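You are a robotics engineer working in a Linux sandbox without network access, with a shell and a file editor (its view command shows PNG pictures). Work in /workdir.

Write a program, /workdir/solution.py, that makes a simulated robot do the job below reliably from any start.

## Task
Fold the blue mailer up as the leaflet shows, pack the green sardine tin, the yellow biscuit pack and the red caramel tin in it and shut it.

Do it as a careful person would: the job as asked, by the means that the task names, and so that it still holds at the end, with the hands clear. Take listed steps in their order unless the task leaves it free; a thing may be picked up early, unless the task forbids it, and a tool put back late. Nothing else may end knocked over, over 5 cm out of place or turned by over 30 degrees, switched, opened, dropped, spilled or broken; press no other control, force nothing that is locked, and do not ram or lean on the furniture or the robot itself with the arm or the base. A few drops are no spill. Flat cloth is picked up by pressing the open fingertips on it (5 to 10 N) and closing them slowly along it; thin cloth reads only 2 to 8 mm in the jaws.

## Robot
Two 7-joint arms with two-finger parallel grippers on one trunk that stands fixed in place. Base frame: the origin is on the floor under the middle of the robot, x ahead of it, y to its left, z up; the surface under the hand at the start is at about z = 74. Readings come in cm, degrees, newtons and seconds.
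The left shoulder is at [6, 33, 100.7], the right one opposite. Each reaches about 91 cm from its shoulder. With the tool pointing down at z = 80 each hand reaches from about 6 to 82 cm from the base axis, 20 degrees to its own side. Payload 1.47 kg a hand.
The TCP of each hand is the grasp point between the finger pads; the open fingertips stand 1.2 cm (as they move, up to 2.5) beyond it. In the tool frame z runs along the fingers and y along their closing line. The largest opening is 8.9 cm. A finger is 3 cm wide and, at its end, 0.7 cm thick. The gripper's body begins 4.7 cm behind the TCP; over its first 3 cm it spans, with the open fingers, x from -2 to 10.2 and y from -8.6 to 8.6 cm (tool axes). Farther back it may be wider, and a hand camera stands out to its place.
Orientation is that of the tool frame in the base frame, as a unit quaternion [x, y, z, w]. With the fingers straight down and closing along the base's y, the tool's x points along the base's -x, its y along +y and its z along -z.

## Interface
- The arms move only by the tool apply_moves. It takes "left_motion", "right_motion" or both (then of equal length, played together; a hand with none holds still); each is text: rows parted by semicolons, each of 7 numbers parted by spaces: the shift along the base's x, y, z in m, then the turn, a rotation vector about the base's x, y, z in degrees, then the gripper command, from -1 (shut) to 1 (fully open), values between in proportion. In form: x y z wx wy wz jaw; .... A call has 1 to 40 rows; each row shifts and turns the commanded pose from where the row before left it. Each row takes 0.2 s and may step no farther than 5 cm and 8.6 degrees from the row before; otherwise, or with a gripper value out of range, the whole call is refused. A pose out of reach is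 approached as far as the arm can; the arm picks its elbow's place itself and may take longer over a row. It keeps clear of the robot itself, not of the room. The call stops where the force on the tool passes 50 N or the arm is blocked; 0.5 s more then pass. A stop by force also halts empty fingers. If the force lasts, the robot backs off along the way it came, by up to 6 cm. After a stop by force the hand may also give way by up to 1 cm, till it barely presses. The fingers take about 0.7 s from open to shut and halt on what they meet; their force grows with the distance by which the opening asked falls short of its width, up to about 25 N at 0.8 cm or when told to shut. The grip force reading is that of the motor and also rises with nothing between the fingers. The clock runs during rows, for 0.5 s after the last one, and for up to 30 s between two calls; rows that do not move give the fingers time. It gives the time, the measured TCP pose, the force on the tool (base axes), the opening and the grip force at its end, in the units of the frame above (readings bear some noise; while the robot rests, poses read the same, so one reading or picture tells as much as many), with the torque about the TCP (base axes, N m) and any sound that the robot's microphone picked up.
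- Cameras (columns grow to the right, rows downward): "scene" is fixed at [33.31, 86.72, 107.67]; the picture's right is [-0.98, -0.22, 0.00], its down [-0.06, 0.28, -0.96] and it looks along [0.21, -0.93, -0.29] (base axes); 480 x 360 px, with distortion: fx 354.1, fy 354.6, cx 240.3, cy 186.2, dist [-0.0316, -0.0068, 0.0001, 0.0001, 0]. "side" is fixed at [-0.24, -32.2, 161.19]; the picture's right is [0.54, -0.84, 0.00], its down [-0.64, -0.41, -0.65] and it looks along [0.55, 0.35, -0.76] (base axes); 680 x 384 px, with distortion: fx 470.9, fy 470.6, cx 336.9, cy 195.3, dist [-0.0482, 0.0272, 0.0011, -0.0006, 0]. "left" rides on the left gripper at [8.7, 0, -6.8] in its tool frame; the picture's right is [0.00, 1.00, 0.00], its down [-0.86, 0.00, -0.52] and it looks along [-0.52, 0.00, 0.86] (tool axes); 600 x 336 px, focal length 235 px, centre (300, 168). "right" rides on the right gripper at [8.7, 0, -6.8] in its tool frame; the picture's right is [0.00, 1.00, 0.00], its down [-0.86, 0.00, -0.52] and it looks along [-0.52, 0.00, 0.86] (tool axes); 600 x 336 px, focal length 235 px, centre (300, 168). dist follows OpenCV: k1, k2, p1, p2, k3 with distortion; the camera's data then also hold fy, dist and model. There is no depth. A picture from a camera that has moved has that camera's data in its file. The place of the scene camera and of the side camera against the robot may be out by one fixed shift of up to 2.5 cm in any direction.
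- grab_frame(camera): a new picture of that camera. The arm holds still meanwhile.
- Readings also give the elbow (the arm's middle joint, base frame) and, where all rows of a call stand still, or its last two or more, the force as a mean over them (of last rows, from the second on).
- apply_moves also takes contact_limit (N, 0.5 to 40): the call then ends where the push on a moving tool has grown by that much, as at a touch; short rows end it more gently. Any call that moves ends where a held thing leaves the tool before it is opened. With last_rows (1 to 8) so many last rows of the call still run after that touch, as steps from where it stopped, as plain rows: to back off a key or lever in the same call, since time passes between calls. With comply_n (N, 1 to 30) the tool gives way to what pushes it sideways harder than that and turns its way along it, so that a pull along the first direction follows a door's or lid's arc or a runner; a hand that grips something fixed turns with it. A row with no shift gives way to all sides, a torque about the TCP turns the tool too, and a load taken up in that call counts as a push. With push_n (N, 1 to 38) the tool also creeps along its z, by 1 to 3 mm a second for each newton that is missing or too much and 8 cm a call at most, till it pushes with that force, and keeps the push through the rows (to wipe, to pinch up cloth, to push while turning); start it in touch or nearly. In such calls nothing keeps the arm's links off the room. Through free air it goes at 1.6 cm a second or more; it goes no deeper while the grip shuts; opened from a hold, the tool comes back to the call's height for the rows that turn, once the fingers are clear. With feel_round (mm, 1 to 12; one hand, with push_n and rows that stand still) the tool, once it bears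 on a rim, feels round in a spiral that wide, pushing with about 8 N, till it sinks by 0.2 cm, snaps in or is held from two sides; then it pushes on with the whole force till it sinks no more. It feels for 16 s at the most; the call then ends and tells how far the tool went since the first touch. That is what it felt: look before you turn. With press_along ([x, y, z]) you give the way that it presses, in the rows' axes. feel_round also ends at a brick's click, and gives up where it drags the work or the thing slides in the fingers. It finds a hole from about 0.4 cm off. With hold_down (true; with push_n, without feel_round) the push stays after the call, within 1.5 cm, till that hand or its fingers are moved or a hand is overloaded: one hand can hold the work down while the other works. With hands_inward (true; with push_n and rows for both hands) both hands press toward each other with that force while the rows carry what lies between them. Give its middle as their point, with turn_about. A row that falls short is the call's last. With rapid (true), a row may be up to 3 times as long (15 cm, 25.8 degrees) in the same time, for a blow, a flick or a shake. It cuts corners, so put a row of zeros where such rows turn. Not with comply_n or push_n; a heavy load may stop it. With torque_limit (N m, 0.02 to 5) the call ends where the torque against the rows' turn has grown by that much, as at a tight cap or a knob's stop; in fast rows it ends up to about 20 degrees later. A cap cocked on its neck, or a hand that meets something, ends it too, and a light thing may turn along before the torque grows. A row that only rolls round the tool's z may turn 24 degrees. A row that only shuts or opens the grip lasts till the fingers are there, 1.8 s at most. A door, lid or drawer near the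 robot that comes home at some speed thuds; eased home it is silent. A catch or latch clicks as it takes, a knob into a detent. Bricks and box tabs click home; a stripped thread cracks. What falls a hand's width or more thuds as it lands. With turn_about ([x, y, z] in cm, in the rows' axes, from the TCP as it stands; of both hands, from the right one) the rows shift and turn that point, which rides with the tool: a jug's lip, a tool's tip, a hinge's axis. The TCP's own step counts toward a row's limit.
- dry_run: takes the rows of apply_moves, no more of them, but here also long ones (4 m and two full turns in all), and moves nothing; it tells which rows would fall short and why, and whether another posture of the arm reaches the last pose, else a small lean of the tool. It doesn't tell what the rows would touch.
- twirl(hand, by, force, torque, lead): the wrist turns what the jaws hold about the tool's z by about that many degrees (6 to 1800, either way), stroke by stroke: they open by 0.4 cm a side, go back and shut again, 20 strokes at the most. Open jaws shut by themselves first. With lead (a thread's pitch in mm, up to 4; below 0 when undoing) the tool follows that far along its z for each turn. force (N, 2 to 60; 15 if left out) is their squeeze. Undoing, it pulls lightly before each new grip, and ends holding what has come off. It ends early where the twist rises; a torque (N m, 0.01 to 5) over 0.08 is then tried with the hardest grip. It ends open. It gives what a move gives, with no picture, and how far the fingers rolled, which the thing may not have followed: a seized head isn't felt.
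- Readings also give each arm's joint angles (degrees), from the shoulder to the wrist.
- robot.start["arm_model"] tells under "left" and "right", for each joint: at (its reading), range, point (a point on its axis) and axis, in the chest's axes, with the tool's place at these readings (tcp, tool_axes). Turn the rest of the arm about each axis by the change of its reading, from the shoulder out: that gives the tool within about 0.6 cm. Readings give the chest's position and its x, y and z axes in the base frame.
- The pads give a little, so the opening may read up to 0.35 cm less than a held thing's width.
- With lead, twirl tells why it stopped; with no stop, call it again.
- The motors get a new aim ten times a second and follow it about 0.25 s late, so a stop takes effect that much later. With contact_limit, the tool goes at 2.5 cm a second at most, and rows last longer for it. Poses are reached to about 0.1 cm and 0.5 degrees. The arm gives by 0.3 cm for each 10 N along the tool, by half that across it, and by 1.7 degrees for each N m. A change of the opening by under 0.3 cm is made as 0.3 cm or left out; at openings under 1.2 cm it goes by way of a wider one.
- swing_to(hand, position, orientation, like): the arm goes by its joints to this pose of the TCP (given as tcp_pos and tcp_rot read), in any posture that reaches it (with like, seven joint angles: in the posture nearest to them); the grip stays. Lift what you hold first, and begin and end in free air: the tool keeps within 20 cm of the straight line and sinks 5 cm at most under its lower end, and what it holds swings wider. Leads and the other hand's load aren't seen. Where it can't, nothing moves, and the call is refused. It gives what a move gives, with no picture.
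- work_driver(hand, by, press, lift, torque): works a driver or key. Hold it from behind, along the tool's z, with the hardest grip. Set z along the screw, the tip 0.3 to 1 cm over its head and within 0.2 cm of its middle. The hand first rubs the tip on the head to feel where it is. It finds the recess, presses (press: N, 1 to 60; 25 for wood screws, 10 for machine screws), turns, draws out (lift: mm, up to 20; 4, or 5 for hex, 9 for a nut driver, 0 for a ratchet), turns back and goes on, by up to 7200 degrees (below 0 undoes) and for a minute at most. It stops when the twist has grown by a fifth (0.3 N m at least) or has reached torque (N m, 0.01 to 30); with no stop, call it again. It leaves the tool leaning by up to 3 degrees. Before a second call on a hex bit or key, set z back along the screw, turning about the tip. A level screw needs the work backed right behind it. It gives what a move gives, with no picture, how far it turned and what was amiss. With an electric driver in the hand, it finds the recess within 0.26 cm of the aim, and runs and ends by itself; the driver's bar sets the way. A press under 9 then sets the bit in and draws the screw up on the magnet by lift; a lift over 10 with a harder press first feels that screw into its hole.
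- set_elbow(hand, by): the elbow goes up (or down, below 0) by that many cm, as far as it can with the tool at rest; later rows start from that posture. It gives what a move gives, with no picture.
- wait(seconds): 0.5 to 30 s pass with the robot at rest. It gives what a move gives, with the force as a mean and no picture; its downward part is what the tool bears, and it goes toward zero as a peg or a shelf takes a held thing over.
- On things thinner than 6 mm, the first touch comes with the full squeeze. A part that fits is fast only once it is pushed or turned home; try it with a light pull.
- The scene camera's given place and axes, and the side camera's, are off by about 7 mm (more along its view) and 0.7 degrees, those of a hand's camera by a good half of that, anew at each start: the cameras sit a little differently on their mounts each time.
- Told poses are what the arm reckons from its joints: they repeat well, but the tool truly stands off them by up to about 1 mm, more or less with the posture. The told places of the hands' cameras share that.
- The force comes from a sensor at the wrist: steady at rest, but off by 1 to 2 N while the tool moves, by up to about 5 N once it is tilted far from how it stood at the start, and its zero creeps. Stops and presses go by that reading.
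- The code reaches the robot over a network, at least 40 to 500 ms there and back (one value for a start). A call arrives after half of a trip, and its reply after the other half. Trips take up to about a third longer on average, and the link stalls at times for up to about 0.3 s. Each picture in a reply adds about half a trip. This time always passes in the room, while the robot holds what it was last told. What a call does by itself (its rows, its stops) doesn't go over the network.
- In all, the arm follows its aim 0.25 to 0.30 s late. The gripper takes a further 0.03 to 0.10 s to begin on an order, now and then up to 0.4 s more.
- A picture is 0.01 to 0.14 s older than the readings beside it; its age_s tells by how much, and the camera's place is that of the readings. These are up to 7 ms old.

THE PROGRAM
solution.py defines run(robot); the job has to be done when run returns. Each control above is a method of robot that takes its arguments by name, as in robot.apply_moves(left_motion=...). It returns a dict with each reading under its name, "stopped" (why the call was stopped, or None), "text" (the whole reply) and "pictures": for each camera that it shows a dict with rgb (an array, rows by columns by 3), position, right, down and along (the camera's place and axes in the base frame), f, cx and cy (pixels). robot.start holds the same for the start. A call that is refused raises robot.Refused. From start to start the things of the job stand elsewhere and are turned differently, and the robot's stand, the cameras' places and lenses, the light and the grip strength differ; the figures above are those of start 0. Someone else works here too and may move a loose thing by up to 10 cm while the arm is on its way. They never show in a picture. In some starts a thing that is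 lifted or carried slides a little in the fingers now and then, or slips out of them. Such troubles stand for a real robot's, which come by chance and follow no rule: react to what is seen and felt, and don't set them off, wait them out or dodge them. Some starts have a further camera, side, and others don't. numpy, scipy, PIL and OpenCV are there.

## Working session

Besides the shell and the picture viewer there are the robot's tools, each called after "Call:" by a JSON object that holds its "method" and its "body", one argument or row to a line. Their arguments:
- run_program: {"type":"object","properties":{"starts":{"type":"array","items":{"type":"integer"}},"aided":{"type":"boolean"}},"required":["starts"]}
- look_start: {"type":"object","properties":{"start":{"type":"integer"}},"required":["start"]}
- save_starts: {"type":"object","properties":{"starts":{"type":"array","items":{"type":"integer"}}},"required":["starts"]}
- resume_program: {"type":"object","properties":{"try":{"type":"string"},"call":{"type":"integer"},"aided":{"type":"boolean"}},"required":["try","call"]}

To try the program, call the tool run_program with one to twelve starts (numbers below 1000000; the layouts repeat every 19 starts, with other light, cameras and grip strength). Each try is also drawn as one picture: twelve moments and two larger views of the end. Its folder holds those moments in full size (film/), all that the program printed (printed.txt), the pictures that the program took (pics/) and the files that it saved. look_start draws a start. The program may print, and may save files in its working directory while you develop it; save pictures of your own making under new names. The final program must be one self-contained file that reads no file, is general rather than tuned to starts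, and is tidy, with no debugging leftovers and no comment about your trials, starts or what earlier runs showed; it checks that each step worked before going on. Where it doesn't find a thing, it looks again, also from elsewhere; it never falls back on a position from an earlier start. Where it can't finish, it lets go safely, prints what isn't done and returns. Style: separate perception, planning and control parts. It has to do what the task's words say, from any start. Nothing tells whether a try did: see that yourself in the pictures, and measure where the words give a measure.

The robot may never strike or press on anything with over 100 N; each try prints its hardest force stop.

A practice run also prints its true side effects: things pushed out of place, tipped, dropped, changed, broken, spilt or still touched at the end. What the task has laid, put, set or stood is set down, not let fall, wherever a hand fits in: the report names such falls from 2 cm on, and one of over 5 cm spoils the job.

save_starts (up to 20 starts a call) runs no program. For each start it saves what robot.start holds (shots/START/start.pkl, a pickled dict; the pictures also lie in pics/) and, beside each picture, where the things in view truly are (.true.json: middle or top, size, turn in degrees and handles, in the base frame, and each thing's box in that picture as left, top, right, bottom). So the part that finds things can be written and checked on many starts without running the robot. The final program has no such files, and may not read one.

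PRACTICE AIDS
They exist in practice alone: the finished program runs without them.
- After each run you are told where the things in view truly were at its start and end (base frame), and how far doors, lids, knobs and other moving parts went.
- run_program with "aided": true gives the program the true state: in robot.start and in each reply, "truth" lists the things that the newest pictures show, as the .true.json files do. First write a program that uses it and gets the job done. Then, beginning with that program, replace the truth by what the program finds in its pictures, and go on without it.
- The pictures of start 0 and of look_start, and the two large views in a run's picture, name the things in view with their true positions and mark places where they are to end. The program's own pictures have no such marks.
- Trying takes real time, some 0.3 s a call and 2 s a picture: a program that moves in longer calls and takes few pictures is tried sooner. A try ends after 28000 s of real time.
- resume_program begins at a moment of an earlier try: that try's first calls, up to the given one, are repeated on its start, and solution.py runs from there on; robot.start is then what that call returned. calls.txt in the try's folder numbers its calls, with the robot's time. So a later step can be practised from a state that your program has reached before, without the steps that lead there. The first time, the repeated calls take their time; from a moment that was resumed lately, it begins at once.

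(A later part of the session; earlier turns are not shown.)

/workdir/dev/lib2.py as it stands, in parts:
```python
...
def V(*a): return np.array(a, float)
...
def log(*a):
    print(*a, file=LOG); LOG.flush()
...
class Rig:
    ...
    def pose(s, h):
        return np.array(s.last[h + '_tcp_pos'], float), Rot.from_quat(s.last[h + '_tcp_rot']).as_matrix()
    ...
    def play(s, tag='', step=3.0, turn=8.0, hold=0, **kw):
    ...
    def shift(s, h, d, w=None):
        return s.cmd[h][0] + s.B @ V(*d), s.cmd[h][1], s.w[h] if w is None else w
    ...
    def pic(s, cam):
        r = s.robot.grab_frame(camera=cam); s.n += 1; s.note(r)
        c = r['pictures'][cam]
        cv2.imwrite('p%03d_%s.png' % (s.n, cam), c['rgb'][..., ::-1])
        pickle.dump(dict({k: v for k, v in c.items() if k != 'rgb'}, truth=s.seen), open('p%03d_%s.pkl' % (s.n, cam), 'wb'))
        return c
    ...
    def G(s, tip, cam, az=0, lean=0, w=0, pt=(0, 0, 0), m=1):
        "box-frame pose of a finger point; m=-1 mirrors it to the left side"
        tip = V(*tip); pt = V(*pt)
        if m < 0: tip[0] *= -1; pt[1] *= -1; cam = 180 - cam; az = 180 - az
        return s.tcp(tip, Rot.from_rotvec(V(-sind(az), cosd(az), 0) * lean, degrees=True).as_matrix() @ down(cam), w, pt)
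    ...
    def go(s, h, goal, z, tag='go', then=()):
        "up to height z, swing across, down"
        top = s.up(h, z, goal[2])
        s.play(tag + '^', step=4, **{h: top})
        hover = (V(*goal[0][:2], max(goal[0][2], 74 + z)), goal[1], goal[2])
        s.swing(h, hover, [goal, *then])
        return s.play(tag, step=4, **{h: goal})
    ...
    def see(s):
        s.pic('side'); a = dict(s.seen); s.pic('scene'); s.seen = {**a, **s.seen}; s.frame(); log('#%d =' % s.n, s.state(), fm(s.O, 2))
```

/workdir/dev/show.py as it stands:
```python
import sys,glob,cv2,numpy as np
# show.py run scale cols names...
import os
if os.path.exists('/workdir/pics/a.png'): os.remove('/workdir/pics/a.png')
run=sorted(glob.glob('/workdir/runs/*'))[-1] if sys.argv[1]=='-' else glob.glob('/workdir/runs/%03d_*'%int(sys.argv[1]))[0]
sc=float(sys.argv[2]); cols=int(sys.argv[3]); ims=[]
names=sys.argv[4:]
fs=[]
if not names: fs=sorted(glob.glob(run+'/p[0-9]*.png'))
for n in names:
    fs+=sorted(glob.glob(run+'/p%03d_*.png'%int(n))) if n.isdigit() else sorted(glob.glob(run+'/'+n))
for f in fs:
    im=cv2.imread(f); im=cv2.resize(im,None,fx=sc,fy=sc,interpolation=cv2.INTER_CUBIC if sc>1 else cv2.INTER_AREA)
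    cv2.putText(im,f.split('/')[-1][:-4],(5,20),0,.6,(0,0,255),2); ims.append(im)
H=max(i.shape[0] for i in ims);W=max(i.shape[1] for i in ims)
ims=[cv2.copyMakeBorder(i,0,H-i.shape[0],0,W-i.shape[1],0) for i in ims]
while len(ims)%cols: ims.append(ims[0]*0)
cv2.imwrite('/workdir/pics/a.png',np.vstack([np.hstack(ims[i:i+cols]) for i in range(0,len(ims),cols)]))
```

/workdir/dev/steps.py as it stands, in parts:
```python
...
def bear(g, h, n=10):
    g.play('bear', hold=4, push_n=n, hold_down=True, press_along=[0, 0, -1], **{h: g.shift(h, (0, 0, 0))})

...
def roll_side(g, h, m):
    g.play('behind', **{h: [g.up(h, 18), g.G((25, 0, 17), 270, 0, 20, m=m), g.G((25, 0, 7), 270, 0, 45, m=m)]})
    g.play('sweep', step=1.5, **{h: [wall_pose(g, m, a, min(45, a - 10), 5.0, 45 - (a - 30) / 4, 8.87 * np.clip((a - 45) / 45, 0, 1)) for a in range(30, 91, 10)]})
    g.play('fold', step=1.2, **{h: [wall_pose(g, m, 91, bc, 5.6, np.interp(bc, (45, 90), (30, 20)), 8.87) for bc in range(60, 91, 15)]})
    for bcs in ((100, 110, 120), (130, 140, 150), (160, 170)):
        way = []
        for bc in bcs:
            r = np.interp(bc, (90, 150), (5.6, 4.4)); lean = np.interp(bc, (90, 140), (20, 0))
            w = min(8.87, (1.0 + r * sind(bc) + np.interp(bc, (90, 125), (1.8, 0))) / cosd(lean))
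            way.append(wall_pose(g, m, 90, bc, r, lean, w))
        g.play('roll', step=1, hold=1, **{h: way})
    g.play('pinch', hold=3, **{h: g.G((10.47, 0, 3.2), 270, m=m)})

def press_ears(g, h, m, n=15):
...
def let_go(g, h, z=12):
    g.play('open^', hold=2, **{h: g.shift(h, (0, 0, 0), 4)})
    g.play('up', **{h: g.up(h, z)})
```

Call:
{"method": "resume_program", "body": {
  "try": "043_start7",
  "call": 218,
  "aided": true
}}

```text
start 7: the program ran to its end; ended at 469 s after 12 calls; force stops 0; side effects: gift mailer left front ear is still touched; gift mailer left back ear is still touched; gift mailer left dust is still touched; picture: runs/045_start7/film.png
truly, at the start (base frame, cm): blue mailer middle [53.8, 21.2, 74.1], turned -96.0 degrees; green sardine tin middle [47.0, -22.1, 76.0], turned -68.0 degrees; blue mailer inside top [54.2, 21.2, 74.3], turned -96.0 degrees; yellow biscuit pack middle [55.8, -18.5, 76.0], turned -68.0 degrees; red caramel tin middle [64.4, -15.0, 76.0], turned -68.0 degrees; blue mailer front wall middle [43.5, 22.4, 74.1], turned to 0.0 degrees (shut 90.0, open 0.0); blue mailer right front ear middle [42.2, 8.9, 74.1], turned to -0.0 degrees (shut 90.0, open 0.0); goods board middle [56.2, -18.3, 74.5], turned -68.0 degrees; blue mailer right outer wall middle [52.3, 6.7, 74.1], turned to 0.0 degrees (shut 90.0, open 0.0); blue mailer right wall top middle [51.8, 2.7, 74.1], turned to 0.0 degrees (shut 90.0, open 0.0); blue mailer right inner wall middle [51.4, -1.3, 74.1], turned to 0.0 degrees (shut 90.0, open 0.0); blue mailer left front ear middle [45.1, 35.8, 74.1], turned to -0.0 degrees (shut 90.0, open 0.0); blue mailer back wall middle [64.2, 20.1, 74.1], turned to -0.0 degrees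 (shut 90.0, open 0.0); blue mailer right back ear middle [62.6, 6.7, 74.1], turned to 0.0 degrees (shut 90.0, open 0.0); blue mailer left outer wall middle [55.4, 35.8, 74.1], turned to 0.0 degrees (shut 90.0, open 0.0); blue mailer left wall top middle [55.8, 39.8, 74.1], turned to 0.0 degrees (shut 90.0, open 0.0)
truly, at the end (base frame, cm): blue mailer middle [45.3, 27.3, 74.4], turned -105.0 degrees; green sardine tin middle [47.0, -22.1, 76.0], turned -68.0 degrees; blue mailer inside top [45.7, 27.2, 74.5], turned -105.0 degrees; yellow biscuit pack middle [55.8, -18.5, 76.0], turned -68.0 degrees; red caramel tin middle [64.4, -15.0, 76.0], turned -68.0 degrees; blue mailer left back ear middle [51.9, 37.1, 77.9], turned to 78.5 degrees (shut 90.0, open 0.0); blue mailer left front ear middle [44.6, 38.7, 77.7], turned to 84.8 degrees (shut 90.0, open 0.0); blue mailer left outer wall middle [49.0, 41.2, 75.4], turned to 21.3 degrees (shut 90.0, open 0.0); blue mailer left lid wing middle [56.2, 37.7, 88.1], turned to 4.0 degrees (shut 90.0, open 0.0); blue mailer left wall top middle [49.9, 44.9, 76.9], turned to 0.9 degrees (shut 90.0, open 0.0); blue mailer right lid wing middle [50.1, 13.4, 88.6], turned to 0.0 degrees (shut 90.0, open 0.0); blue mailer left inner wall middle [50.7, 47.8, 79.5], turned to 21.9 degrees (shut 90.0, open 0.0); blue mailer right inner wall middle [42.3, 15.7, 82.3], turned to 75.1 degrees (shut 90.0, open 0.0); blue mailer back wall middle [51.9, 25.7, 78.1], turned to 87.9 degrees (shut 90.0, open 0.0); blue mailer front wall middle [38.9, 29.1, 78.1], turned to 90.6 degrees (shut 90.0, open 0.0); blue mailer right wall top middle [41.4, 12.3, 80.8], turned to 35.1 degrees (shut 90.0, open 0.0)
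truly, parts that move: blue mailer front wall turns from 90 (shut) to 0 (open) degrees: 0 at the start, 0 to 90.6 on the way, 90.6 at the end; blue mailer right front ear turns from 90 (shut) to 0 (open) degrees: -0 at the start, -0 to 90.1 on the way, 90 at the end; blue mailer right outer wall turns from 90 (shut) to 0 (open) degrees: 0 at the start, 0 to 90.4 on the way, 90.3 at the end; blue mailer right wall top turns from 90 (shut) to 0 (open) degrees: 0 at the start, 0 to 66.6 on the way, 35.1 at the end; blue mailer right inner wall turns from 90 (shut) to 0 (open) degrees: 0 at the start, 0 to 126 on the way, 75.1 at the end; blue mailer left front ear turns from 90 (shut) to 0 (open) degrees: -0 at the start, -0 to 84.8 on the way, 84.8 at the end; blue mailer back wall turns from 90 (shut) to 0 (open) degrees: -0 at the start, -0 to 87.9 on the way, 87.9 at the end; blue mailer right back ear turns from 90 (shut) to 0 (open) degrees: 0 at the start, 0 to 0 on the way, 0 at the end
```

```bash
cd /workdir; ./L 300
```

```text
#219 loosen t=453 r:(10.5,-.1,3.2) e(.03,-.09,-.28) f(-2.5,.4,1.8) l:f(2,-2,14) | F=90 B=88 lfe=84 rfe=90 lbe=78 lo=21 lt=1 li=22 ro=90 rt=51 ri=123 lw=4 box=(45.3,27.4,74.1) y-105 t0 
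#220 touch down t=456 r:(10.5,.0,.8) e(-.00,.03,.36) f(-1.4,.3,2.0) l:f(2,-1,14) | F=90 B=88 lfe=84 rfe=90 lbe=78 lo=21 lt=1 li=22 ro=90 rt=55 ri=122 lw=4 
1.4 0.3
#221 down t=457 r:(10.5,.0,.8) e(-.00,.01,.29) f(-.6,1.0,4.3) l:f(2,-1,14) | F=90 B=88 lfe=84 rfe=90 lbe=78 lo=21 lt=1 li=22 ro=90 rt=55 ri=122 lw=4 
#222 down t=458 r:(10.4,.0,.8) e(-.04,-.00,.56) f(2.0,.3,8.9) l:f(2,-1,14) | F=90 B=88 lfe=84 rfe=90 lbe=78 lo=21 lt=1 li=22 ro=90 rt=57 ri=119 lw=4 
#223 down t=460 r:(10.3,.0,.7) e(-.11,-.01,.78) f(2.6,-.4,11.7) l:f(2,-1,14) | F=90 B=88 lfe=84 rfe=90 lbe=78 lo=21 lt=1 li=22 ro=90 rt=63 ri=112 lw=4 
#225 shut t=462 r:(10.6,.0,.7) e(.11,.01,.73) f(6.7,-2.4,14.1) l:f(1,-1,14) | F=90 B=88 lfe=84 rfe=90 lbe=78 lo=21 lt=1 li=22 ro=90 rt=67 ri=113 lw=4 
0.92 26.8
#227 up t=467 r:(10.6,-.0,17.5) e(.11,-.07,-.06) f(.0,.3,.1) l:f(0,-1,14) | F=91 B=88 lfe=85 lbe=78 lo=21 lt=1 li=22 rt=35 ri=75 L=-8 lw=4 box=(45.3,27.3,74.4) y-105 t1 
#229 = F=91 B=88 lfe=85 lbe=78 lo=21 lt=1 li=22 rt=35 ri=75 L=-8 lw=4 (45.34,27.31,74.00)
```

```bash
cd /workdir; ./X <<'E'
def main(robot):
    g = Rig(robot, 223); h = 'right'
    g.cmd[h] = g.G((10.45, 0, -.1), 270, w=1.4)[:2]; g.cmd[h] = (g.pose(h)[0] - V(0, 0, .75), g.cmd[h][1]); g.stale = set()
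    for z in (.3, .3, .3, .3):
        g.play('down', step=.3, hold=1, right=g.shift(h, (0, 0, -z), 1.4))
        log(g.last['right_tcp_pos'][2], g.T['blue mailer right wall top']['centre'])
        if g.last['stopped']: break
    g.pic('right')
    g.play('shut', hold=2, right=g.shift(h, (0, 0, 0), 0))
    log(g.last['right_grip_width'], g.last['right_finger_force'])
    let_go(g, 'right', 20)
    g.see(); g.pic('right')
E
```

```text
(no output)
```

Call:
{"method": "resume_program", "body": {
  "try": "045_start7",
  "call": 223,
  "aided": true
}}

```text
start 7: the program ran to its end; ended at 474 s after 11 calls; force stops 0; side effects: gift mailer left front ear is still touched; gift mailer left back ear is still touched; gift mailer left dust is still touched; picture: runs/046_start7/film.png
truly, at the start (base frame, cm): blue mailer middle [53.8, 21.2, 74.1], turned -96.0 degrees; green sardine tin middle [47.0, -22.1, 76.0], turned -68.0 degrees; blue mailer inside top [54.2, 21.2, 74.3], turned -96.0 degrees; yellow biscuit pack middle [55.8, -18.5, 76.0], turned -68.0 degrees; red caramel tin middle [64.4, -15.0, 76.0], turned -68.0 degrees; blue mailer front wall middle [43.5, 22.4, 74.1], turned to 0.0 degrees (shut 90.0, open 0.0); blue mailer right front ear middle [42.2, 8.9, 74.1], turned to -0.0 degrees (shut 90.0, open 0.0); goods board middle [56.2, -18.3, 74.5], turned -68.0 degrees; blue mailer right outer wall middle [52.3, 6.7, 74.1], turned to 0.0 degrees (shut 90.0, open 0.0); blue mailer right wall top middle [51.8, 2.7, 74.1], turned to 0.0 degrees (shut 90.0, open 0.0); blue mailer right inner wall middle [51.4, -1.3, 74.1], turned to 0.0 degrees (shut 90.0, open 0.0); blue mailer left front ear middle [45.1, 35.8, 74.1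], turned to -0.0 degrees (shut 90.0, open 0.0); blue mailer back wall middle [64.2, 20.1, 74.1], turned to -0.0 degrees (shut 90.0, open 0.0); blue mailer right back ear middle [62.6, 6.7, 74.1], turned to 0.0 degrees (shut 90.0, open 0.0); blue mailer left outer wall middle [55.4, 35.8, 74.1], turned to 0.0 degrees (shut 90.0, open 0.0); blue mailer left wall top middle [55.8, 39.8, 74.1], turned to 0.0 degrees (shut 90.0, open 0.0)
truly, at the end (base frame, cm): blue mailer middle [45.4, 27.4, 74.6], turned -105.0 degrees; green sardine tin middle [47.0, -22.1, 76.0], turned -68.0 degrees; blue mailer inside top [45.7, 27.3, 74.7], turned -105.0 degrees; yellow biscuit pack middle [55.8, -18.5, 76.0], turned -68.0 degrees; red caramel tin middle [64.4, -15.0, 76.0], turned -68.0 degrees; blue mailer left back ear middle [51.8, 37.1, 77.8], turned to 81.0 degrees (shut 90.0, open 0.0); blue mailer left front ear middle [44.7, 38.7, 77.7], turned to 86.8 degrees (shut 90.0, open 0.0); blue mailer left outer wall middle [49.0, 41.3, 75.4], turned to 21.5 degrees (shut 90.0, open 0.0); blue mailer left lid wing middle [56.3, 38.0, 88.0], turned to 4.4 degrees (shut 90.0, open 0.0); blue mailer left wall top middle [50.0, 45.0, 76.7], turned to 0.9 degrees (shut 90.0, open 0.0); blue mailer right lid wing middle [50.1, 13.7, 89.0], turned to 0.0 degrees (shut 90.0, open 0.0); blue mailer left inner wall middle [50.8, 48.0, 79.3], turned to 21.9 degrees (shut 90.0, open 0.0); blue mailer right inner wall middle [42.4, 16.0, 82.5], turned to 75.1 degrees (shut 90.0, open 0.0); blue mailer back wall middle [51.9, 25.8, 78.3], turned to 88.4 degrees (shut 90.0, open 0.0); blue mailer front wall middle [39.0, 29.2, 78.3], turned to 91.4 degrees (shut 90.0, open 0.0); blue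 mailer right wall top middle [41.5, 12.5, 81.3], turned to 38.2 degrees (shut 90.0, open 0.0)
truly, parts that move: blue mailer front wall turns from 90 (shut) to 0 (open) degrees: 0 at the start, 0 to 91.4 on the way, 91.4 at the end; blue mailer right front ear turns from 90 (shut) to 0 (open) degrees: -0 at the start, -0 to 90.2 on the way, 90.2 at the end; blue mailer right outer wall turns from 90 (shut) to 0 (open) degrees: 0 at the start, 0 to 90.4 on the way, 90.4 at the end; blue mailer right wall top turns from 90 (shut) to 0 (open) degrees: 0 at the start, 0 to 69.8 on the way, 38.2 at the end; blue mailer right inner wall turns from 90 (shut) to 0 (open) degrees: 0 at the start, 0 to 126 on the way, 75.1 at the end; blue mailer left front ear turns from 90 (shut) to 0 (open) degrees: -0 at the start, -0 to 86.8 on the way, 86.8 at the end; blue mailer back wall turns from 90 (shut) to 0 (open) degrees: -0 at the start, -0 to 88.4 on the way, 88.4 at the end; blue mailer right back ear turns from 90 (shut) to 0 (open) degrees: 0 at the start, 0 to 0 on the way, 0 at the end
```

```bash
cd /workdir; ./L 300
```

```text
#224 down t=461 r:(10.3,.1,.6) e(-.04,.01,.95) f(5.7,-1.4,16.7) l:f(1,-1,14) | F=90 B=88 lfe=84 rfe=90 lbe=78 lo=21 lt=1 li=22 ro=90 rt=69 ri=106 lw=4 box=(45.3,27.4,74.1) y-105 t0 
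77.11 [42.6, 17.3, 81.8]
#225 down t=462 r:(10.3,.1,.6) e(-.05,.01,1.24) f(6.8,-2.4,20.3) l:f(2,-1,16) | F=90 B=88 lfe=84 rfe=90 lbe=78 lo=21 lt=1 li=22 ro=90 rt=69 ri=106 lw=4 
77.1 [42.6, 17.3, 81.8]
#226 down t=464 r:(10.3,.1,.6) e(-.07,.01,1.52) f(10.0,-3.4,25.3) l:f(1,-1,15) | F=90 B=88 lfe=85 rfe=90 lbe=78 lo=21 lt=1 li=22 ro=90 rt=70 ri=106 lw=4 
77.08 [42.6, 17.3, 81.8]
#227 down t=465 r:(10.2,.1,.6) e(-.09,.02,1.81) f(12.2,-3.0,30.1) l:f(1,-1,15) | F=90 B=88 lfe=85 rfe=90 lbe=78 lo=21 lt=1 li=22 ro=90 rt=70 ri=106 lw=4 
77.07 [42.6, 17.3, 81.8]
#229 shut t=467 r:(10.3,.1,.6) e(.00,.03,1.80) f(14.1,-3.6,30.9) l:f(1,-1,15) | F=90 B=88 lfe=85 rfe=90 lbe=78 lo=21 lt=1 li=22 ro=90 rt=69 ri=107 lw=4 
1.35 27.8
#231 up t=472 r:(10.6,.0,17.6) e(.27,-.05,-.04) f(.3,-.1,.0) l:f(-0,-0,14) | F=91 B=88 lfe=87 lbe=81 lo=22 lt=1 li=22 rt=38 ri=75 L=-9 lw=4 box=(45.4,27.4,74.6) y-105 t2 
#233 = F=91 B=88 lfe=87 lbe=81 lo=22 lt=1 li=22 rt=38 ri=75 L=-9 lw=4 (45.36,27.38,74.00)
```

```bash
cd /workdir; ./X <<'E'
def main(robot):
    g = Rig(robot, 218); h = 'right'
    g.play('loosen', hold=2, right=g.G((10.47, 0, 3.3), 270, w=1.5))
    g.play('down', step=.6, right=g.G((10.47, 0, 1.1), 270, w=1.5))
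    g.play('snug', hold=3, right=g.G((10.47, 0, 1.1), 270, w=1.02))
    log(g.last['right_grip_width'], g.last['right_finger_force'])
    for z in (.6, .3, .3, .3, .3, .3, .3):
        g.play('down', step=.3, hold=1, right=g.shift(h, (0, 0, -z)))
        log(g.last['right_tcp_pos'][2], g.last['right_grip_width'], g.last['right_finger_force'])
        if g.last['stopped'] or 'click' in g.last['text']: break
    g.pic('right')
    let_go(g, 'right', 20)
    g.see(); g.pic('right')
E
```

```text
(no output)
```

Call:
{"method": "resume_program", "body": {
  "try": "043_start7",
  "call": 218,
  "aided": true
}}

```text
start 7: the program ran to its end; ended at 470 s after 13 calls; force stops 0; side effects: gift mailer left front ear is still touched; gift mailer left back ear is still touched; gift mailer left dust is still touched; picture: runs/047_start7/film.png
truly, at the start (base frame, cm): blue mailer middle [53.8, 21.2, 74.1], turned -96.0 degrees; green sardine tin middle [47.0, -22.1, 76.0], turned -68.0 degrees; blue mailer inside top [54.2, 21.2, 74.3], turned -96.0 degrees; yellow biscuit pack middle [55.8, -18.5, 76.0], turned -68.0 degrees; red caramel tin middle [64.4, -15.0, 76.0], turned -68.0 degrees; blue mailer front wall middle [43.5, 22.4, 74.1], turned to 0.0 degrees (shut 90.0, open 0.0); blue mailer right front ear middle [42.2, 8.9, 74.1], turned to -0.0 degrees (shut 90.0, open 0.0); goods board middle [56.2, -18.3, 74.5], turned -68.0 degrees; blue mailer right outer wall middle [52.3, 6.7, 74.1], turned to 0.0 degrees (shut 90.0, open 0.0); blue mailer right wall top middle [51.8, 2.7, 74.1], turned to 0.0 degrees (shut 90.0, open 0.0); blue mailer right inner wall middle [51.4, -1.3, 74.1], turned to 0.0 degrees (shut 90.0, open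 0.0); blue mailer left front ear middle [45.1, 35.8, 74.1], turned to -0.0 degrees (shut 90.0, open 0.0); blue mailer back wall middle [64.2, 20.1, 74.1], turned to -0.0 degrees (shut 90.0, open 0.0); blue mailer right back ear middle [62.6, 6.7, 74.1], turned to 0.0 degrees (shut 90.0, open 0.0); blue mailer left outer wall middle [55.4, 35.8, 74.1], turned to 0.0 degrees (shut 90.0, open 0.0); blue mailer left wall top middle [55.8, 39.8, 74.1], turned to 0.0 degrees (shut 90.0, open 0.0)
truly, at the end (base frame, cm): blue mailer middle [45.3, 27.4, 74.3], turned -105.0 degrees; green sardine tin middle [47.0, -22.1, 76.0], turned -68.0 degrees; blue mailer inside top [45.7, 27.3, 74.4], turned -105.0 degrees; yellow biscuit pack middle [55.8, -18.5, 76.0], turned -68.0 degrees; red caramel tin middle [64.4, -15.0, 76.0], turned -68.0 degrees; blue mailer left back ear middle [51.8, 37.2, 77.9], turned to 78.4 degrees (shut 90.0, open 0.0); blue mailer left front ear middle [44.6, 38.7, 77.7], turned to 84.8 degrees (shut 90.0, open 0.0); blue mailer left outer wall middle [49.0, 41.3, 75.5], turned to 21.1 degrees (shut 90.0, open 0.0); blue mailer left lid wing middle [56.2, 37.6, 88.1], turned to 3.9 degrees (shut 90.0, open 0.0); blue mailer left wall top middle [49.9, 45.0, 76.9], turned to 0.9 degrees (shut 90.0, open 0.0); blue mailer right lid wing middle [50.1, 13.3, 88.3], turned to 0.0 degrees (shut 90.0, open 0.0); blue mailer left inner wall middle [50.7, 47.9, 79.6], turned to 21.9 degrees (shut 90.0, open 0.0); blue mailer right inner wall middle [42.3, 15.7, 82.1], turned to 75.1 degrees (shut 90.0, open 0.0); blue mailer back wall middle [51.9, 25.7, 78.0], turned to 88.0 degrees (shut 90.0, open 0.0); blue mailer front wall middle [38.9, 29.1,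 78.0], turned to 90.6 degrees (shut 90.0, open 0.0); blue mailer lid middle [53.2, 25.4, 88.1], turned to -8.9 degrees (shut 90.0, open 0.0)
truly, parts that move: blue mailer front wall turns from 90 (shut) to 0 (open) degrees: 0 at the start, 0 to 90.6 on the way, 90.6 at the end; blue mailer right front ear turns from 90 (shut) to 0 (open) degrees: -0 at the start, -0 to 90.1 on the way, 90 at the end; blue mailer right outer wall turns from 90 (shut) to 0 (open) degrees: 0 at the start, 0 to 90.4 on the way, 90.3 at the end; blue mailer right wall top turns from 90 (shut) to 0 (open) degrees: 0 at the start, 0 to 68.2 on the way, 35.8 at the end; blue mailer right inner wall turns from 90 (shut) to 0 (open) degrees: 0 at the start, 0 to 126 on the way, 75.1 at the end; blue mailer left front ear turns from 90 (shut) to 0 (open) degrees: -0 at the start, -0 to 84.8 on the way, 84.8 at the end; blue mailer back wall turns from 90 (shut) to 0 (open) degrees: -0 at the start, -0 to 88 on the way, 88 at the end; blue mailer right back ear turns from 90 (shut) to 0 (open) degrees: 0 at the start, 0 to 0 on the way, 0 at the end
```

```bash
cd /workdir; ./L 300
```

```text
#219 loosen t=452 r:(10.5,-.1,3.0) e(.01,-.11,-.27) f(-2.3,-.2,2.2) l:f(2,-1,14) | F=90 B=88 lfe=84 rfe=90 lbe=78 lo=22 lt=1 li=22 ro=90 rt=49 ri=124 lw=4 box=(45.3,27.4,74.1) y-105 t0 
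#220 down t=454 r:(10.4,.0,.9) e(-.05,.01,-.17) f(-2.8,.2,2.7) l:f(2,-2,14) | F=90 B=88 lfe=84 rfe=90 lbe=78 lo=22 lt=1 li=22 ro=90 rt=51 ri=124 lw=4 
#221 snug t=456 r:(10.5,.0,.8) e(.02,.02,-.26) f(-1.6,-.3,3.2) l:f(2,-1,14) | F=90 B=88 lfe=84 rfe=90 lbe=78 lo=22 lt=1 li=22 ro=90 rt=56 ri=122 lw=4 
1.16 1.7
#222 down t=457 r:(10.5,.0,.8) e(.01,.03,.29) f(3.3,-1.7,11.4) l:f(2,-1,14) | F=90 B=88 lfe=84 rfe=90 lbe=78 lo=22 lt=1 li=22 ro=90 rt=57 ri=120 lw=4 
77.29 1.16 2.7
#223 down t=459 r:(10.4,-.0,.7) e(-.03,.00,.53) f(6.0,-2.5,15.6) l:f(2,-2,16) | F=90 B=88 lfe=84 rfe=90 lbe=78 lo=22 lt=1 li=22 ro=90 rt=60 ri=118 lw=4 
77.23 1.16 2.9
#224 down t=460 r:(10.5,.0,.7) e(-.01,.02,.76) f(4.6,-2.0,17.9) l:f(2,-2,16) | F=90 B=88 lfe=84 rfe=90 lbe=78 lo=22 lt=1 li=22 ro=90 rt=67 ri=111 lw=4 
77.16 1.16 3.2
#225 down t=462 r:(10.5,.0,.7) e(.02,.03,1.09) f(1.8,-1.3,4.5) l:f(2,-2,16) | F=90 B=88 lfe=84 rfe=90 lbe=78 lo=21 lt=1 li=22 ro=90 rt=68 ri=110 lw=4 ['stopped in row 2 (right hand): the held thing left the tool; the commanded pose is now the measured one']
77.19 1.11 1.8
#228 up t=468 r:(10.4,.0,17.4) e(-.08,.01,-.18) f(-.0,.4,.1) l:f(1,-2,16) | F=91 B=88 lfe=85 lbe=78 lo=21 lt=1 li=22 rt=36 ri=75 L=-9 lw=4 box=(45.3,27.4,74.3) y-105 t1 
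#230 = F=91 B=88 lfe=85 lbe=78 lo=21 lt=1 li=22 rt=36 ri=75 L=-9 lw=4 (45.34,27.38,74.00)
```

```bash
cd /workdir; ./X <<'E'
def main(robot):
    g = Rig(robot, 220); h = 'right'; g.stale = set()
    g.cmd[h] = (g.pose(h)[0], g.G((10.47, 0, 1.1), 270)[1])
    g.play('snug', hold=3, right=g.shift(h, (0, 0, 0), .8))
    log(g.last['right_grip_width'], g.last['right_finger_force'])
    for z in (.5, .3, .3, .3, .3, .3, .3):
        g.play('down', step=.3, hold=1, right=g.shift(h, (0, 0, -z)))
        log(g.last['right_tcp_pos'][2], g.last['right_grip_width'], g.last['right_finger_force'])
        if g.last['stopped'] or 'click' in g.last['text']: break
    g.pic('right')
    let_go(g, 'right', 20)
    g.see(); g.pic('right')
E
```

```text
(no output)
```

Call:
{"method": "resume_program", "body": {
  "try": "047_start7",
  "call": 220,
  "aided": true
}}

```text
start 7: the program ran to its end; ended at 471 s after 12 calls; force stops 0; side effects: gift mailer left front ear is still touched; gift mailer left back ear is still touched; gift mailer left dust is still touched; picture: runs/048_start7/film.png
truly, at the start (base frame, cm): blue mailer middle [53.8, 21.2, 74.1], turned -96.0 degrees; green sardine tin middle [47.0, -22.1, 76.0], turned -68.0 degrees; blue mailer inside top [54.2, 21.2, 74.3], turned -96.0 degrees; yellow biscuit pack middle [55.8, -18.5, 76.0], turned -68.0 degrees; red caramel tin middle [64.4, -15.0, 76.0], turned -68.0 degrees; blue mailer front wall middle [43.5, 22.4, 74.1], turned to 0.0 degrees (shut 90.0, open 0.0); blue mailer right front ear middle [42.2, 8.9, 74.1], turned to -0.0 degrees (shut 90.0, open 0.0); goods board middle [56.2, -18.3, 74.5], turned -68.0 degrees; blue mailer right outer wall middle [52.3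, 6.7, 74.1], turned to 0.0 degrees (shut 90.0, open 0.0); blue mailer right wall top middle [51.8, 2.7, 74.1], turned to 0.0 degrees (shut 90.0, open 0.0); blue mailer right inner wall middle [51.4, -1.3, 74.1], turned to 0.0 degrees (shut 90.0, open 0.0); blue mailer left front ear middle [45.1, 35.8, 74.1], turned to -0.0 degrees (shut 90.0, open 0.0); blue mailer back wall middle [64.2, 20.1, 74.1], turned to -0.0 degrees (shut 90.0, open 0.0); blue mailer right back ear middle [62.6, 6.7, 74.1], turned to 0.0 degrees (shut 90.0, open 0.0); blue mailer left outer wall middle [55.4, 35.8, 74.1], turned to 0.0 degrees (shut 90.0, open 0.0); blue mailer left wall top middle [55.8, 39.8, 74.1], turned to 0.0 degrees (shut 90.0, open 0.0)
truly, at the end (base frame, cm): blue mailer middle [45.3, 27.4, 74.2], turned -105.0 degrees; green sardine tin middle [47.0, -22.1, 76.0], turned -68.0 degrees; blue mailer inside top [45.7, 27.3, 74.3], turned -105.0 degrees; yellow biscuit pack middle [55.8, -18.5, 76.0], turned -68.0 degrees; red caramel tin middle [64.4, -15.0, 76.0], turned -68.0 degrees; blue mailer left back ear middle [51.8, 37.2, 77.9], turned to 78.3 degrees (shut 90.0, open 0.0); blue mailer left front ear middle [44.6, 38.7, 77.7], turned to 84.7 degrees (shut 90.0, open 0.0); blue mailer left outer wall middle [49.0, 41.3, 75.5], turned to 20.7 degrees (shut 90.0, open 0.0); blue mailer left lid wing middle [56.2, 37.5, 88.1], turned to 3.5 degrees (shut 90.0, open 0.0); blue mailer left wall top middle [49.9, 45.0, 76.9], turned to 0.9 degrees (shut 90.0, open 0.0); blue mailer right lid wing middle [50.0, 13.2, 88.1], turned to 0.0 degrees (shut 90.0, open 0.0); blue mailer left inner wall middle [50.7, 47.9, 79.6], turned to 21.9 degrees (shut 90.0,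 open 0.0); blue mailer right wall top middle [42.6, 17.2, 81.8], turned to 79.4 degrees (shut 90.0, open 0.0); blue mailer back wall middle [51.9, 25.7, 77.9], turned to 88.2 degrees (shut 90.0, open 0.0); blue mailer front wall middle [38.9, 29.1, 77.9], turned to 90.6 degrees (shut 90.0, open 0.0); blue mailer lid middle [53.2, 25.3, 88.1], turned to -9.0 degrees (shut 90.0, open 0.0)
truly, parts that move: blue mailer front wall turns from 90 (shut) to 0 (open) degrees: 0 at the start, 0 to 90.6 on the way, 90.6 at the end; blue mailer right front ear turns from 90 (shut) to 0 (open) degrees: -0 at the start, -0 to 90.1 on the way, 89.6 at the end; blue mailer right outer wall turns from 90 (shut) to 0 (open) degrees: 0 at the start, 0 to 90.4 on the way, 89.7 at the end; blue mailer right wall top turns from 90 (shut) to 0 (open) degrees: 0 at the start, 0 to 80.4 on the way, 79.4 at the end; blue mailer right inner wall turns from 90 (shut) to 0 (open) degrees: 0 at the start, 0 to 126 on the way, 99.9 at the end; blue mailer left front ear turns from 90 (shut) to 0 (open) degrees: -0 at the start, -0 to 84.7 on the way, 84.7 at the end; blue mailer back wall turns from 90 (shut) to 0 (open) degrees: -0 at the start, -0 to 88.2 on the way, 88.2 at the end; blue mailer right back ear turns from 90 (shut) to 0 (open) degrees: 0 at the start, 0 to 0 on the way, 0 at the end
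```

```bash
cd /workdir; ./L 300
```

```text
#221 snug t=456 r:(10.6,.0,.8) e(.15,.02,-.14) f(-.5,-.1,3.3) l:f(2,-1,14) | F=90 B=88 lfe=84 rfe=90 lbe=78 lo=21 lt=1 li=22 ro=90 rt=58 ri=121 lw=4 box=(45.3,27.4,74.1) y-105 t0 
1.0 5.7
#222 down t=457 r:(10.6,.0,.8) e(.17,.01,.33) f(2.1,-1.0,9.7) l:f(2,-1,14) | F=90 B=88 lfe=84 rfe=90 lbe=78 lo=21 lt=1 li=22 ro=90 rt=60 ri=120 lw=4 
77.27 0.97 4.4
#223 down t=459 r:(10.6,.0,.7) e(.17,.01,.59) f(5.0,-1.9,14.4) l:f(2,-2,16) | F=90 B=88 lfe=84 rfe=90 lbe=78 lo=21 lt=1 li=22 ro=90 rt=61 ri=119 lw=4 
77.23 0.92 5.1
#224 down t=460 r:(10.6,.0,.7) e(.17,.01,.84) f(7.8,-2.7,19.0) l:f(2,-1,16) | F=90 B=88 lfe=84 rfe=90 lbe=78 lo=21 lt=1 li=22 ro=90 rt=64 ri=116 lw=4 
77.18 0.92 5.0
#225 down t=461 r:(10.5,.0,.6) e(.14,-.01,1.04) f(8.8,-3.0,21.1) l:f(1,-1,16) | F=90 B=88 lfe=84 rfe=90 lbe=78 lo=21 lt=1 li=22 ro=90 rt=77 ri=103 lw=4 
77.08 0.97 6.2
#226 down t=463 r:(10.6,.0,.6) e(.15,-.00,1.33) f(1.5,-1.0,4.1) l:f(2,-2,16) | F=90 B=88 lfe=85 rfe=90 lbe=78 lo=21 lt=1 li=22 ro=90 rt=80 ri=100 lw=4 ['heard: click, click', 'stopped in row 2 (right hand): the held thing left the tool; the commanded pose is now the measured one']
77.07 0.97 4.9
#229 up t=469 r:(10.6,.0,17.5) e(.00,.02,-.14) f(.5,-.2,.2) l:f(2,-1,14) | F=91 B=88 lfe=85 lbe=78 lo=21 lt=1 li=22 rt=79 ri=100 L=-9 lw=4 box=(45.3,27.4,74.2) y-105 t0 
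#231 = F=91 B=88 lfe=85 lbe=78 lo=21 lt=1 li=22 rt=79 ri=100 L=-9 lw=4 (45.31,27.41,74.00)
```

```bash
cd /workdir; python3 - <<'E'
s=open('dev/steps.py').read()
s=s.replace("""    g.play('pinch', hold=3, **{h: g.G((10.47, 0, 3.2), 270, m=m)})
""","""    g.play('down', step=.6, **{h: [g.G((10.45, 0, 3.2), 270, w=1.5, m=m), g.G((10.45, 0, 1.1), 270, w=1.5, m=m)]})
    g.play('snug', hold=3, **{h: g.shift(h, (0, 0, 0), .8)})
    for z in (.9, .3, .3, .3, .3, .3, .3, .3):
        g.play('press', step=.3, hold=1, **{h: g.shift(h, (0, 0, -z))})
        if 'click' in g.last['text'] or g.last[h + '_force'][2] > 33: break
    else: raise Halt
""")
open('dev/steps.py','w').write(s)
E
./X <<'E'
def main(robot):
    g = Rig(robot, 226); g.see()
    g.play('loosen^', hold=2, right=g.G((10.47, 0, 1.2), 270, w=1.8))
    g.play('hold', hold=3, right=[g.G((10.47, 0, 4), 270, w=1.8), g.G((10.47, 0, 4), 270, w=0)]); bear(g, 'right')
    g.play('up', left=[g.shift('left', (0, 0, 1)), g.shift('left', (-4, -3, 10))])
    g.see()
    g.go('left', g.G((25, 0, 18), 270, m=-1), 18, 'go^')
    roll_side(g, 'left', -1)
    let_go(g, 'left', 20)
    g.see(); g.pic('left')
E
```

```text
(no output)
```

Call:
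{"method": "resume_program", "body": {
  "try": "048_start7",
  "call": 226,
  "aided": true
}}

```text
start 7: the program ran to its end; ended at 511 s after 29 calls; force stops 0; side effects: gift mailer right side is still touched; gift mailer right inner is still touched; picture: runs/049_start7/film.png
truly, at the start (base frame, cm): blue mailer middle [53.8, 21.2, 74.1], turned -96.0 degrees; green sardine tin middle [47.0, -22.1, 76.0], turned -68.0 degrees; blue mailer inside top [54.2, 21.2, 74.3], turned -96.0 degrees; yellow biscuit pack middle [55.8, -18.5, 76.0], turned -68.0 degrees; red caramel tin middle [64.4, -15.0, 76.0], turned -68.0 degrees; blue mailer front wall middle [43.5, 22.4, 74.1], turned to 0.0 degrees (shut 90.0, open 0.0); blue mailer right front ear middle [42.2, 8.9, 74.1], turned to -0.0 degrees (shut 90.0, open 0.0); goods board middle [56.2, -18.3, 74.5], turned -68.0 degrees; blue mailer right outer wall middle [52.3, 6.7, 74.1], turned to 0.0 degrees (shut 90.0, open 0.0); blue mailer right wall top middle [51.8, 2.7, 74.1], turned to 0.0 degrees (shut 90.0, open 0.0); blue mailer right inner wall middle [51.4, -1.3, 74.1], turned to 0.0 degrees (shut 90.0, open 0.0); blue mailer left front ear middle [45.1, 35.8, 74.1], turned to -0.0 degrees (shut 90.0, open 0.0); blue mailer back wall middle [64.2, 20.1, 74.1], turned to -0.0 degrees (shut 90.0, open 0.0); blue mailer right back ear middle [62.6, 6.7, 74.1], turned to 0.0 degrees (shut 90.0, open 0.0); blue mailer left outer wall middle [55.4, 35.8, 74.1], turned to 0.0 degrees (shut 90.0, open 0.0); blue mailer left wall top middle [55.8, 39.8, 74.1], turned to 0.0 degrees (shut 90.0, open 0.0)
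truly, at the end (base frame, cm): blue mailer middle [45.4, 27.7, 74.2], turned -105.0 degrees; blue mailer inside top [45.8, 27.6, 74.3], turned -105.0 degrees; yellow biscuit pack middle [55.8, -18.5, 76.0], turned -68.0 degrees; blue mailer right wall top middle [42.8, 17.6, 81.7], turned to 79.2 degrees (shut 90.0, open 0.0); blue mailer right inner wall middle [42.9, 17.9, 78.1], turned to 101.0 degrees (shut 90.0, open 0.0); blue mailer right outer wall middle [42.7, 17.2, 77.9], turned to 89.8 degrees (shut 90.0, open 0.0); blue mailer right back ear middle [46.4, 16.6, 77.8], turned to 89.6 degrees (shut 90.0, open 0.0); blue mailer right front ear middle [39.2, 18.5, 77.8], turned to 89.6 degrees (shut 90.0, open 0.0); blue mailer left lid wing middle [55.0, 38.2, 88.2], turned to 9.7 degrees (shut 90.0, open 0.0); blue mailer right lid wing middle [49.1, 13.8, 88.2], turned to 0.0 degrees (shut 90.0, open 0.0); blue mailer left wall top middle [48.1, 37.9, 81.7], turned to 79.2 degrees (shut 90.0, open 0.0); blue mailer back wall middle [51.9, 26.0, 77.9], turned to 88.9 degrees (shut 90.0, open 0.0); blue mailer front wall middle [39.0, 29.4, 77.9], turned to 89.3 degrees (shut 90.0, open 0.0); blue mailer tuck flap middle [52.7, 25.8, 98.0], turned to -0.0 degrees (shut 90.0, open 0.0); blue mailer lid middle [52.3, 26.0, 88.1], turned to -1.3 degrees (shut 90.0, open 0.0); blue mailer left inner wall middle [48.0, 37.6, 78.1], turned to 100.1 degrees (shut 90.0, open 0.0)
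truly, parts that move: blue mailer front wall turns from 90 (shut) to 0 (open) degrees: 0 at the start, 0 to 90.6 on the way, 89.3 at the end; blue mailer right front ear turns from 90 (shut) to 0 (open) degrees: -0 at the start, -0 to 90.1 on the way, 89.6 at the end; blue mailer right outer wall turns from 90 (shut) to 0 (open) degrees: 0 at the start, 0 to 90.4 on the way, 89.8 at the end; blue mailer right wall top turns from 90 (shut) to 0 (open) degrees: 0 at the start, 0 to 80.4 on the way, 79.2 at the end; blue mailer right inner wall turns from 90 (shut) to 0 (open) degrees: 0 at the start, 0 to 126 on the way, 101 at the end; blue mailer left front ear turns from 90 (shut) to 0 (open) degrees: -0 at the start, -0 to 90.1 on the way, 89.6 at the end; blue mailer back wall turns from 90 (shut) to 0 (open) degrees: -0 at the start, -0 to 88.9 on the way, 88.9 at the end; blue mailer right back ear turns from 90 (shut) to 0 (open) degrees: 0 at the start, 0 to 89.6 on the way, 89.6 at the end
```

```bash
cd /workdir; ./L 300
```

```text
#228 = F=90 B=88 lfe=85 rfe=90 lbe=78 lo=21 lt=1 li=22 ro=90 rt=80 ri=100 lw=4 box=(45.3,27.4,74.1) y-105 t0 (45.32,27.38,74.00)
#230 hold t=468 r:(10.5,.1,4.1) e(.06,.06,.13) f(3.3,.0,2.5) l:f(1,-1,14) | F=91 B=88 lfe=85 rfe=90 lbe=78 lo=21 lt=1 li=22 ro=90 rt=79 ri=101 lw=4 
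#231 bear t=470 r:(10.5,.1,4.1) e(.03,.05,.13) f(6.6,-.2,9.8) l:f(1,-1,14) | F=91 B=88 lfe=85 rfe=90 lbe=78 lo=21 lt=1 li=22 ro=90 rt=79 ri=101 lw=4 
#232 up t=472 l:(-14.8,-3.2,16.3) e(.15,-.37,-.86) f(.3,-.1,-.5) r:f(3,-0,9) | F=91 B=88 lfe=85 rfe=90 lbe=79 lt=1 li=22 ro=90 rt=79 ri=101 L=-1 lw=10 box=(45.4,27.7,74.2) y-105 t0 
#234 = F=91 B=88 lfe=85 rfe=90 lbe=79 rbe=90 lt=1 li=22 ro=90 rt=79 ri=101 L=-1 lw=10 box=(45.4,27.7,74.1) y-105 t0 (45.43,27.69,74.00)
#236 swing l [-16, 6, -7, 113, 1, 61, 142] 
#238 behind t=482 l:(-25.0,.0,7.1) e(-.02,.04,.08) f(.0,.2,-.2) r:f(3,-0,10) | F=91 B=88 rfe=90 rbe=90 lo=22 lt=1 li=22 ro=90 rt=79 ri=101 L=-1 lw=10 
#239 sweep t=486 l:(-11.5,.0,9.4) e(-.02,.03,.04) f(-.2,.1,1.2) r:f(2,-0,9) | F=89 lfe=89 rfe=90 lbe=89 rbe=90 lo=88 lt=9 li=41 ro=90 rt=79 ri=101 lw=10 
#240 fold t=488 l:(-8.8,.0,6.8) e(-.03,.02,.09) f(-.6,-.1,1.1) r:f(4,-1,10) | F=89 lfe=90 rfe=90 lbe=90 rbe=90 lo=90 lt=16 li=75 ro=90 rt=79 ri=101 lw=10 
#241 roll t=490 l:(-8.6,-.0,5.3) e(.02,-.02,.05) f(-.1,.2,.9) r:f(4,-1,10) | F=89 lfe=89 rfe=90 lbe=89 rbe=90 lo=85 lt=14 li=106 ro=90 rt=79 ri=101 lw=10 
#242 roll t=492 l:(-9.5,.1,4.2) e(-.04,.06,.09) f(-.9,.9,1.8) r:f(3,-1,10) | B=87 lfe=90 rfe=90 lbe=90 rbe=90 lo=90 lt=12 li=135 ro=90 rt=79 ri=101 lw=10 
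#243 roll t=493 l:(-10.0,.1,3.7) e(.11,.06,.32) f(2.9,-.8,8.3) r:f(3,-0,10) | B=87 lfe=90 rfe=90 lbe=90 rbe=90 lo=90 lt=30 li=132 ro=90 rt=79 ri=101 lw=10 
#244 down t=495 l:(-10.2,.0,1.6) e(.19,.01,.47) f(-.5,.6,.0) r:f(1,-0,10) | F=89 B=87 lfe=90 rfe=90 lbe=90 rbe=90 lo=90 lt=47 li=125 ro=90 rt=79 ri=101 box=(45.4,27.8,74.2) y-104 t0 ['stopped in row 5 (left hand): the held thing left the tool; the commanded pose is now the measured one']
#245 snug t=497 l:(-10.5,-.0,1.6) e(-.20,-.02,.04) f(-3.8,.0,-.5) r:f(2,-0,11) | F=89 B=87 lfe=90 rfe=90 lbe=90 rbe=90 lo=90 lt=54 li=123 ro=90 rt=79 ri=101 
#246 press t=499 l:(-10.5,.2,1.1) e(-.23,.21,.45) f(-2.6,-1.0,5.5) r:f(2,-0,10) | F=89 B=87 lfe=90 rfe=90 lbe=90 rbe=90 lo=90 lt=58 li=121 ro=90 rt=79 ri=101 box=(45.4,27.7,74.1) y-105 t0 
#247 press t=500 l:(-10.5,.2,.9) e(-.23,.19,.55) f(-2.4,-2.6,9.4) r:f(2,0,10) | F=89 B=87 lfe=90 rfe=90 lbe=90 rbe=90 lo=90 lt=59 li=120 ro=90 rt=79 ri=101 
#248 press t=502 l:(-10.5,.2,.9) e(-.25,.19,.81) f(-2.6,-3.2,13.9) r:f(2,-0,10) | F=89 B=87 lfe=90 rfe=90 lbe=90 rbe=90 lo=90 lt=61 li=119 ro=90 rt=79 ri=101 
#249 press t=503 l:(-10.6,.2,.7) e(-.27,.20,.95) f(-1.6,-4.9,17.6) r:f(1,0,10) | F=89 B=87 lfe=90 rfe=90 lbe=90 rbe=90 lo=90 lt=77 li=103 ro=90 rt=79 ri=101 
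#250 press t=504 l:(-10.6,.2,.7) e(-.27,.21,1.20) f(-.8,-7.1,23.3) r:f(1,0,10) | F=89 B=88 lfe=90 rfe=90 lbe=90 rbe=90 lo=90 lt=80 li=100 ro=90 rt=79 ri=101 ['heard: click, click']
#252 up t=510 l:(-10.3,-.0,17.6) e(-.02,-.03,.01) f(.1,-.1,-.8) r:f(2,0,10) | F=89 B=89 rfe=90 rbe=90 lt=79 li=100 ro=90 rt=79 ri=101 L=-1 lw=10 box=(45.4,27.7,74.2) y-105 t0 
#254 = F=89 B=89 rfe=90 rbe=90 lt=79 li=100 ro=90 rt=79 ri=101 L=-1 lw=10 (45.43,27.74,74.00)
```

```bash
cd /workdir; python3 dev/show.py - 1.3 2 253 254 255
```

```text
(no output)
```

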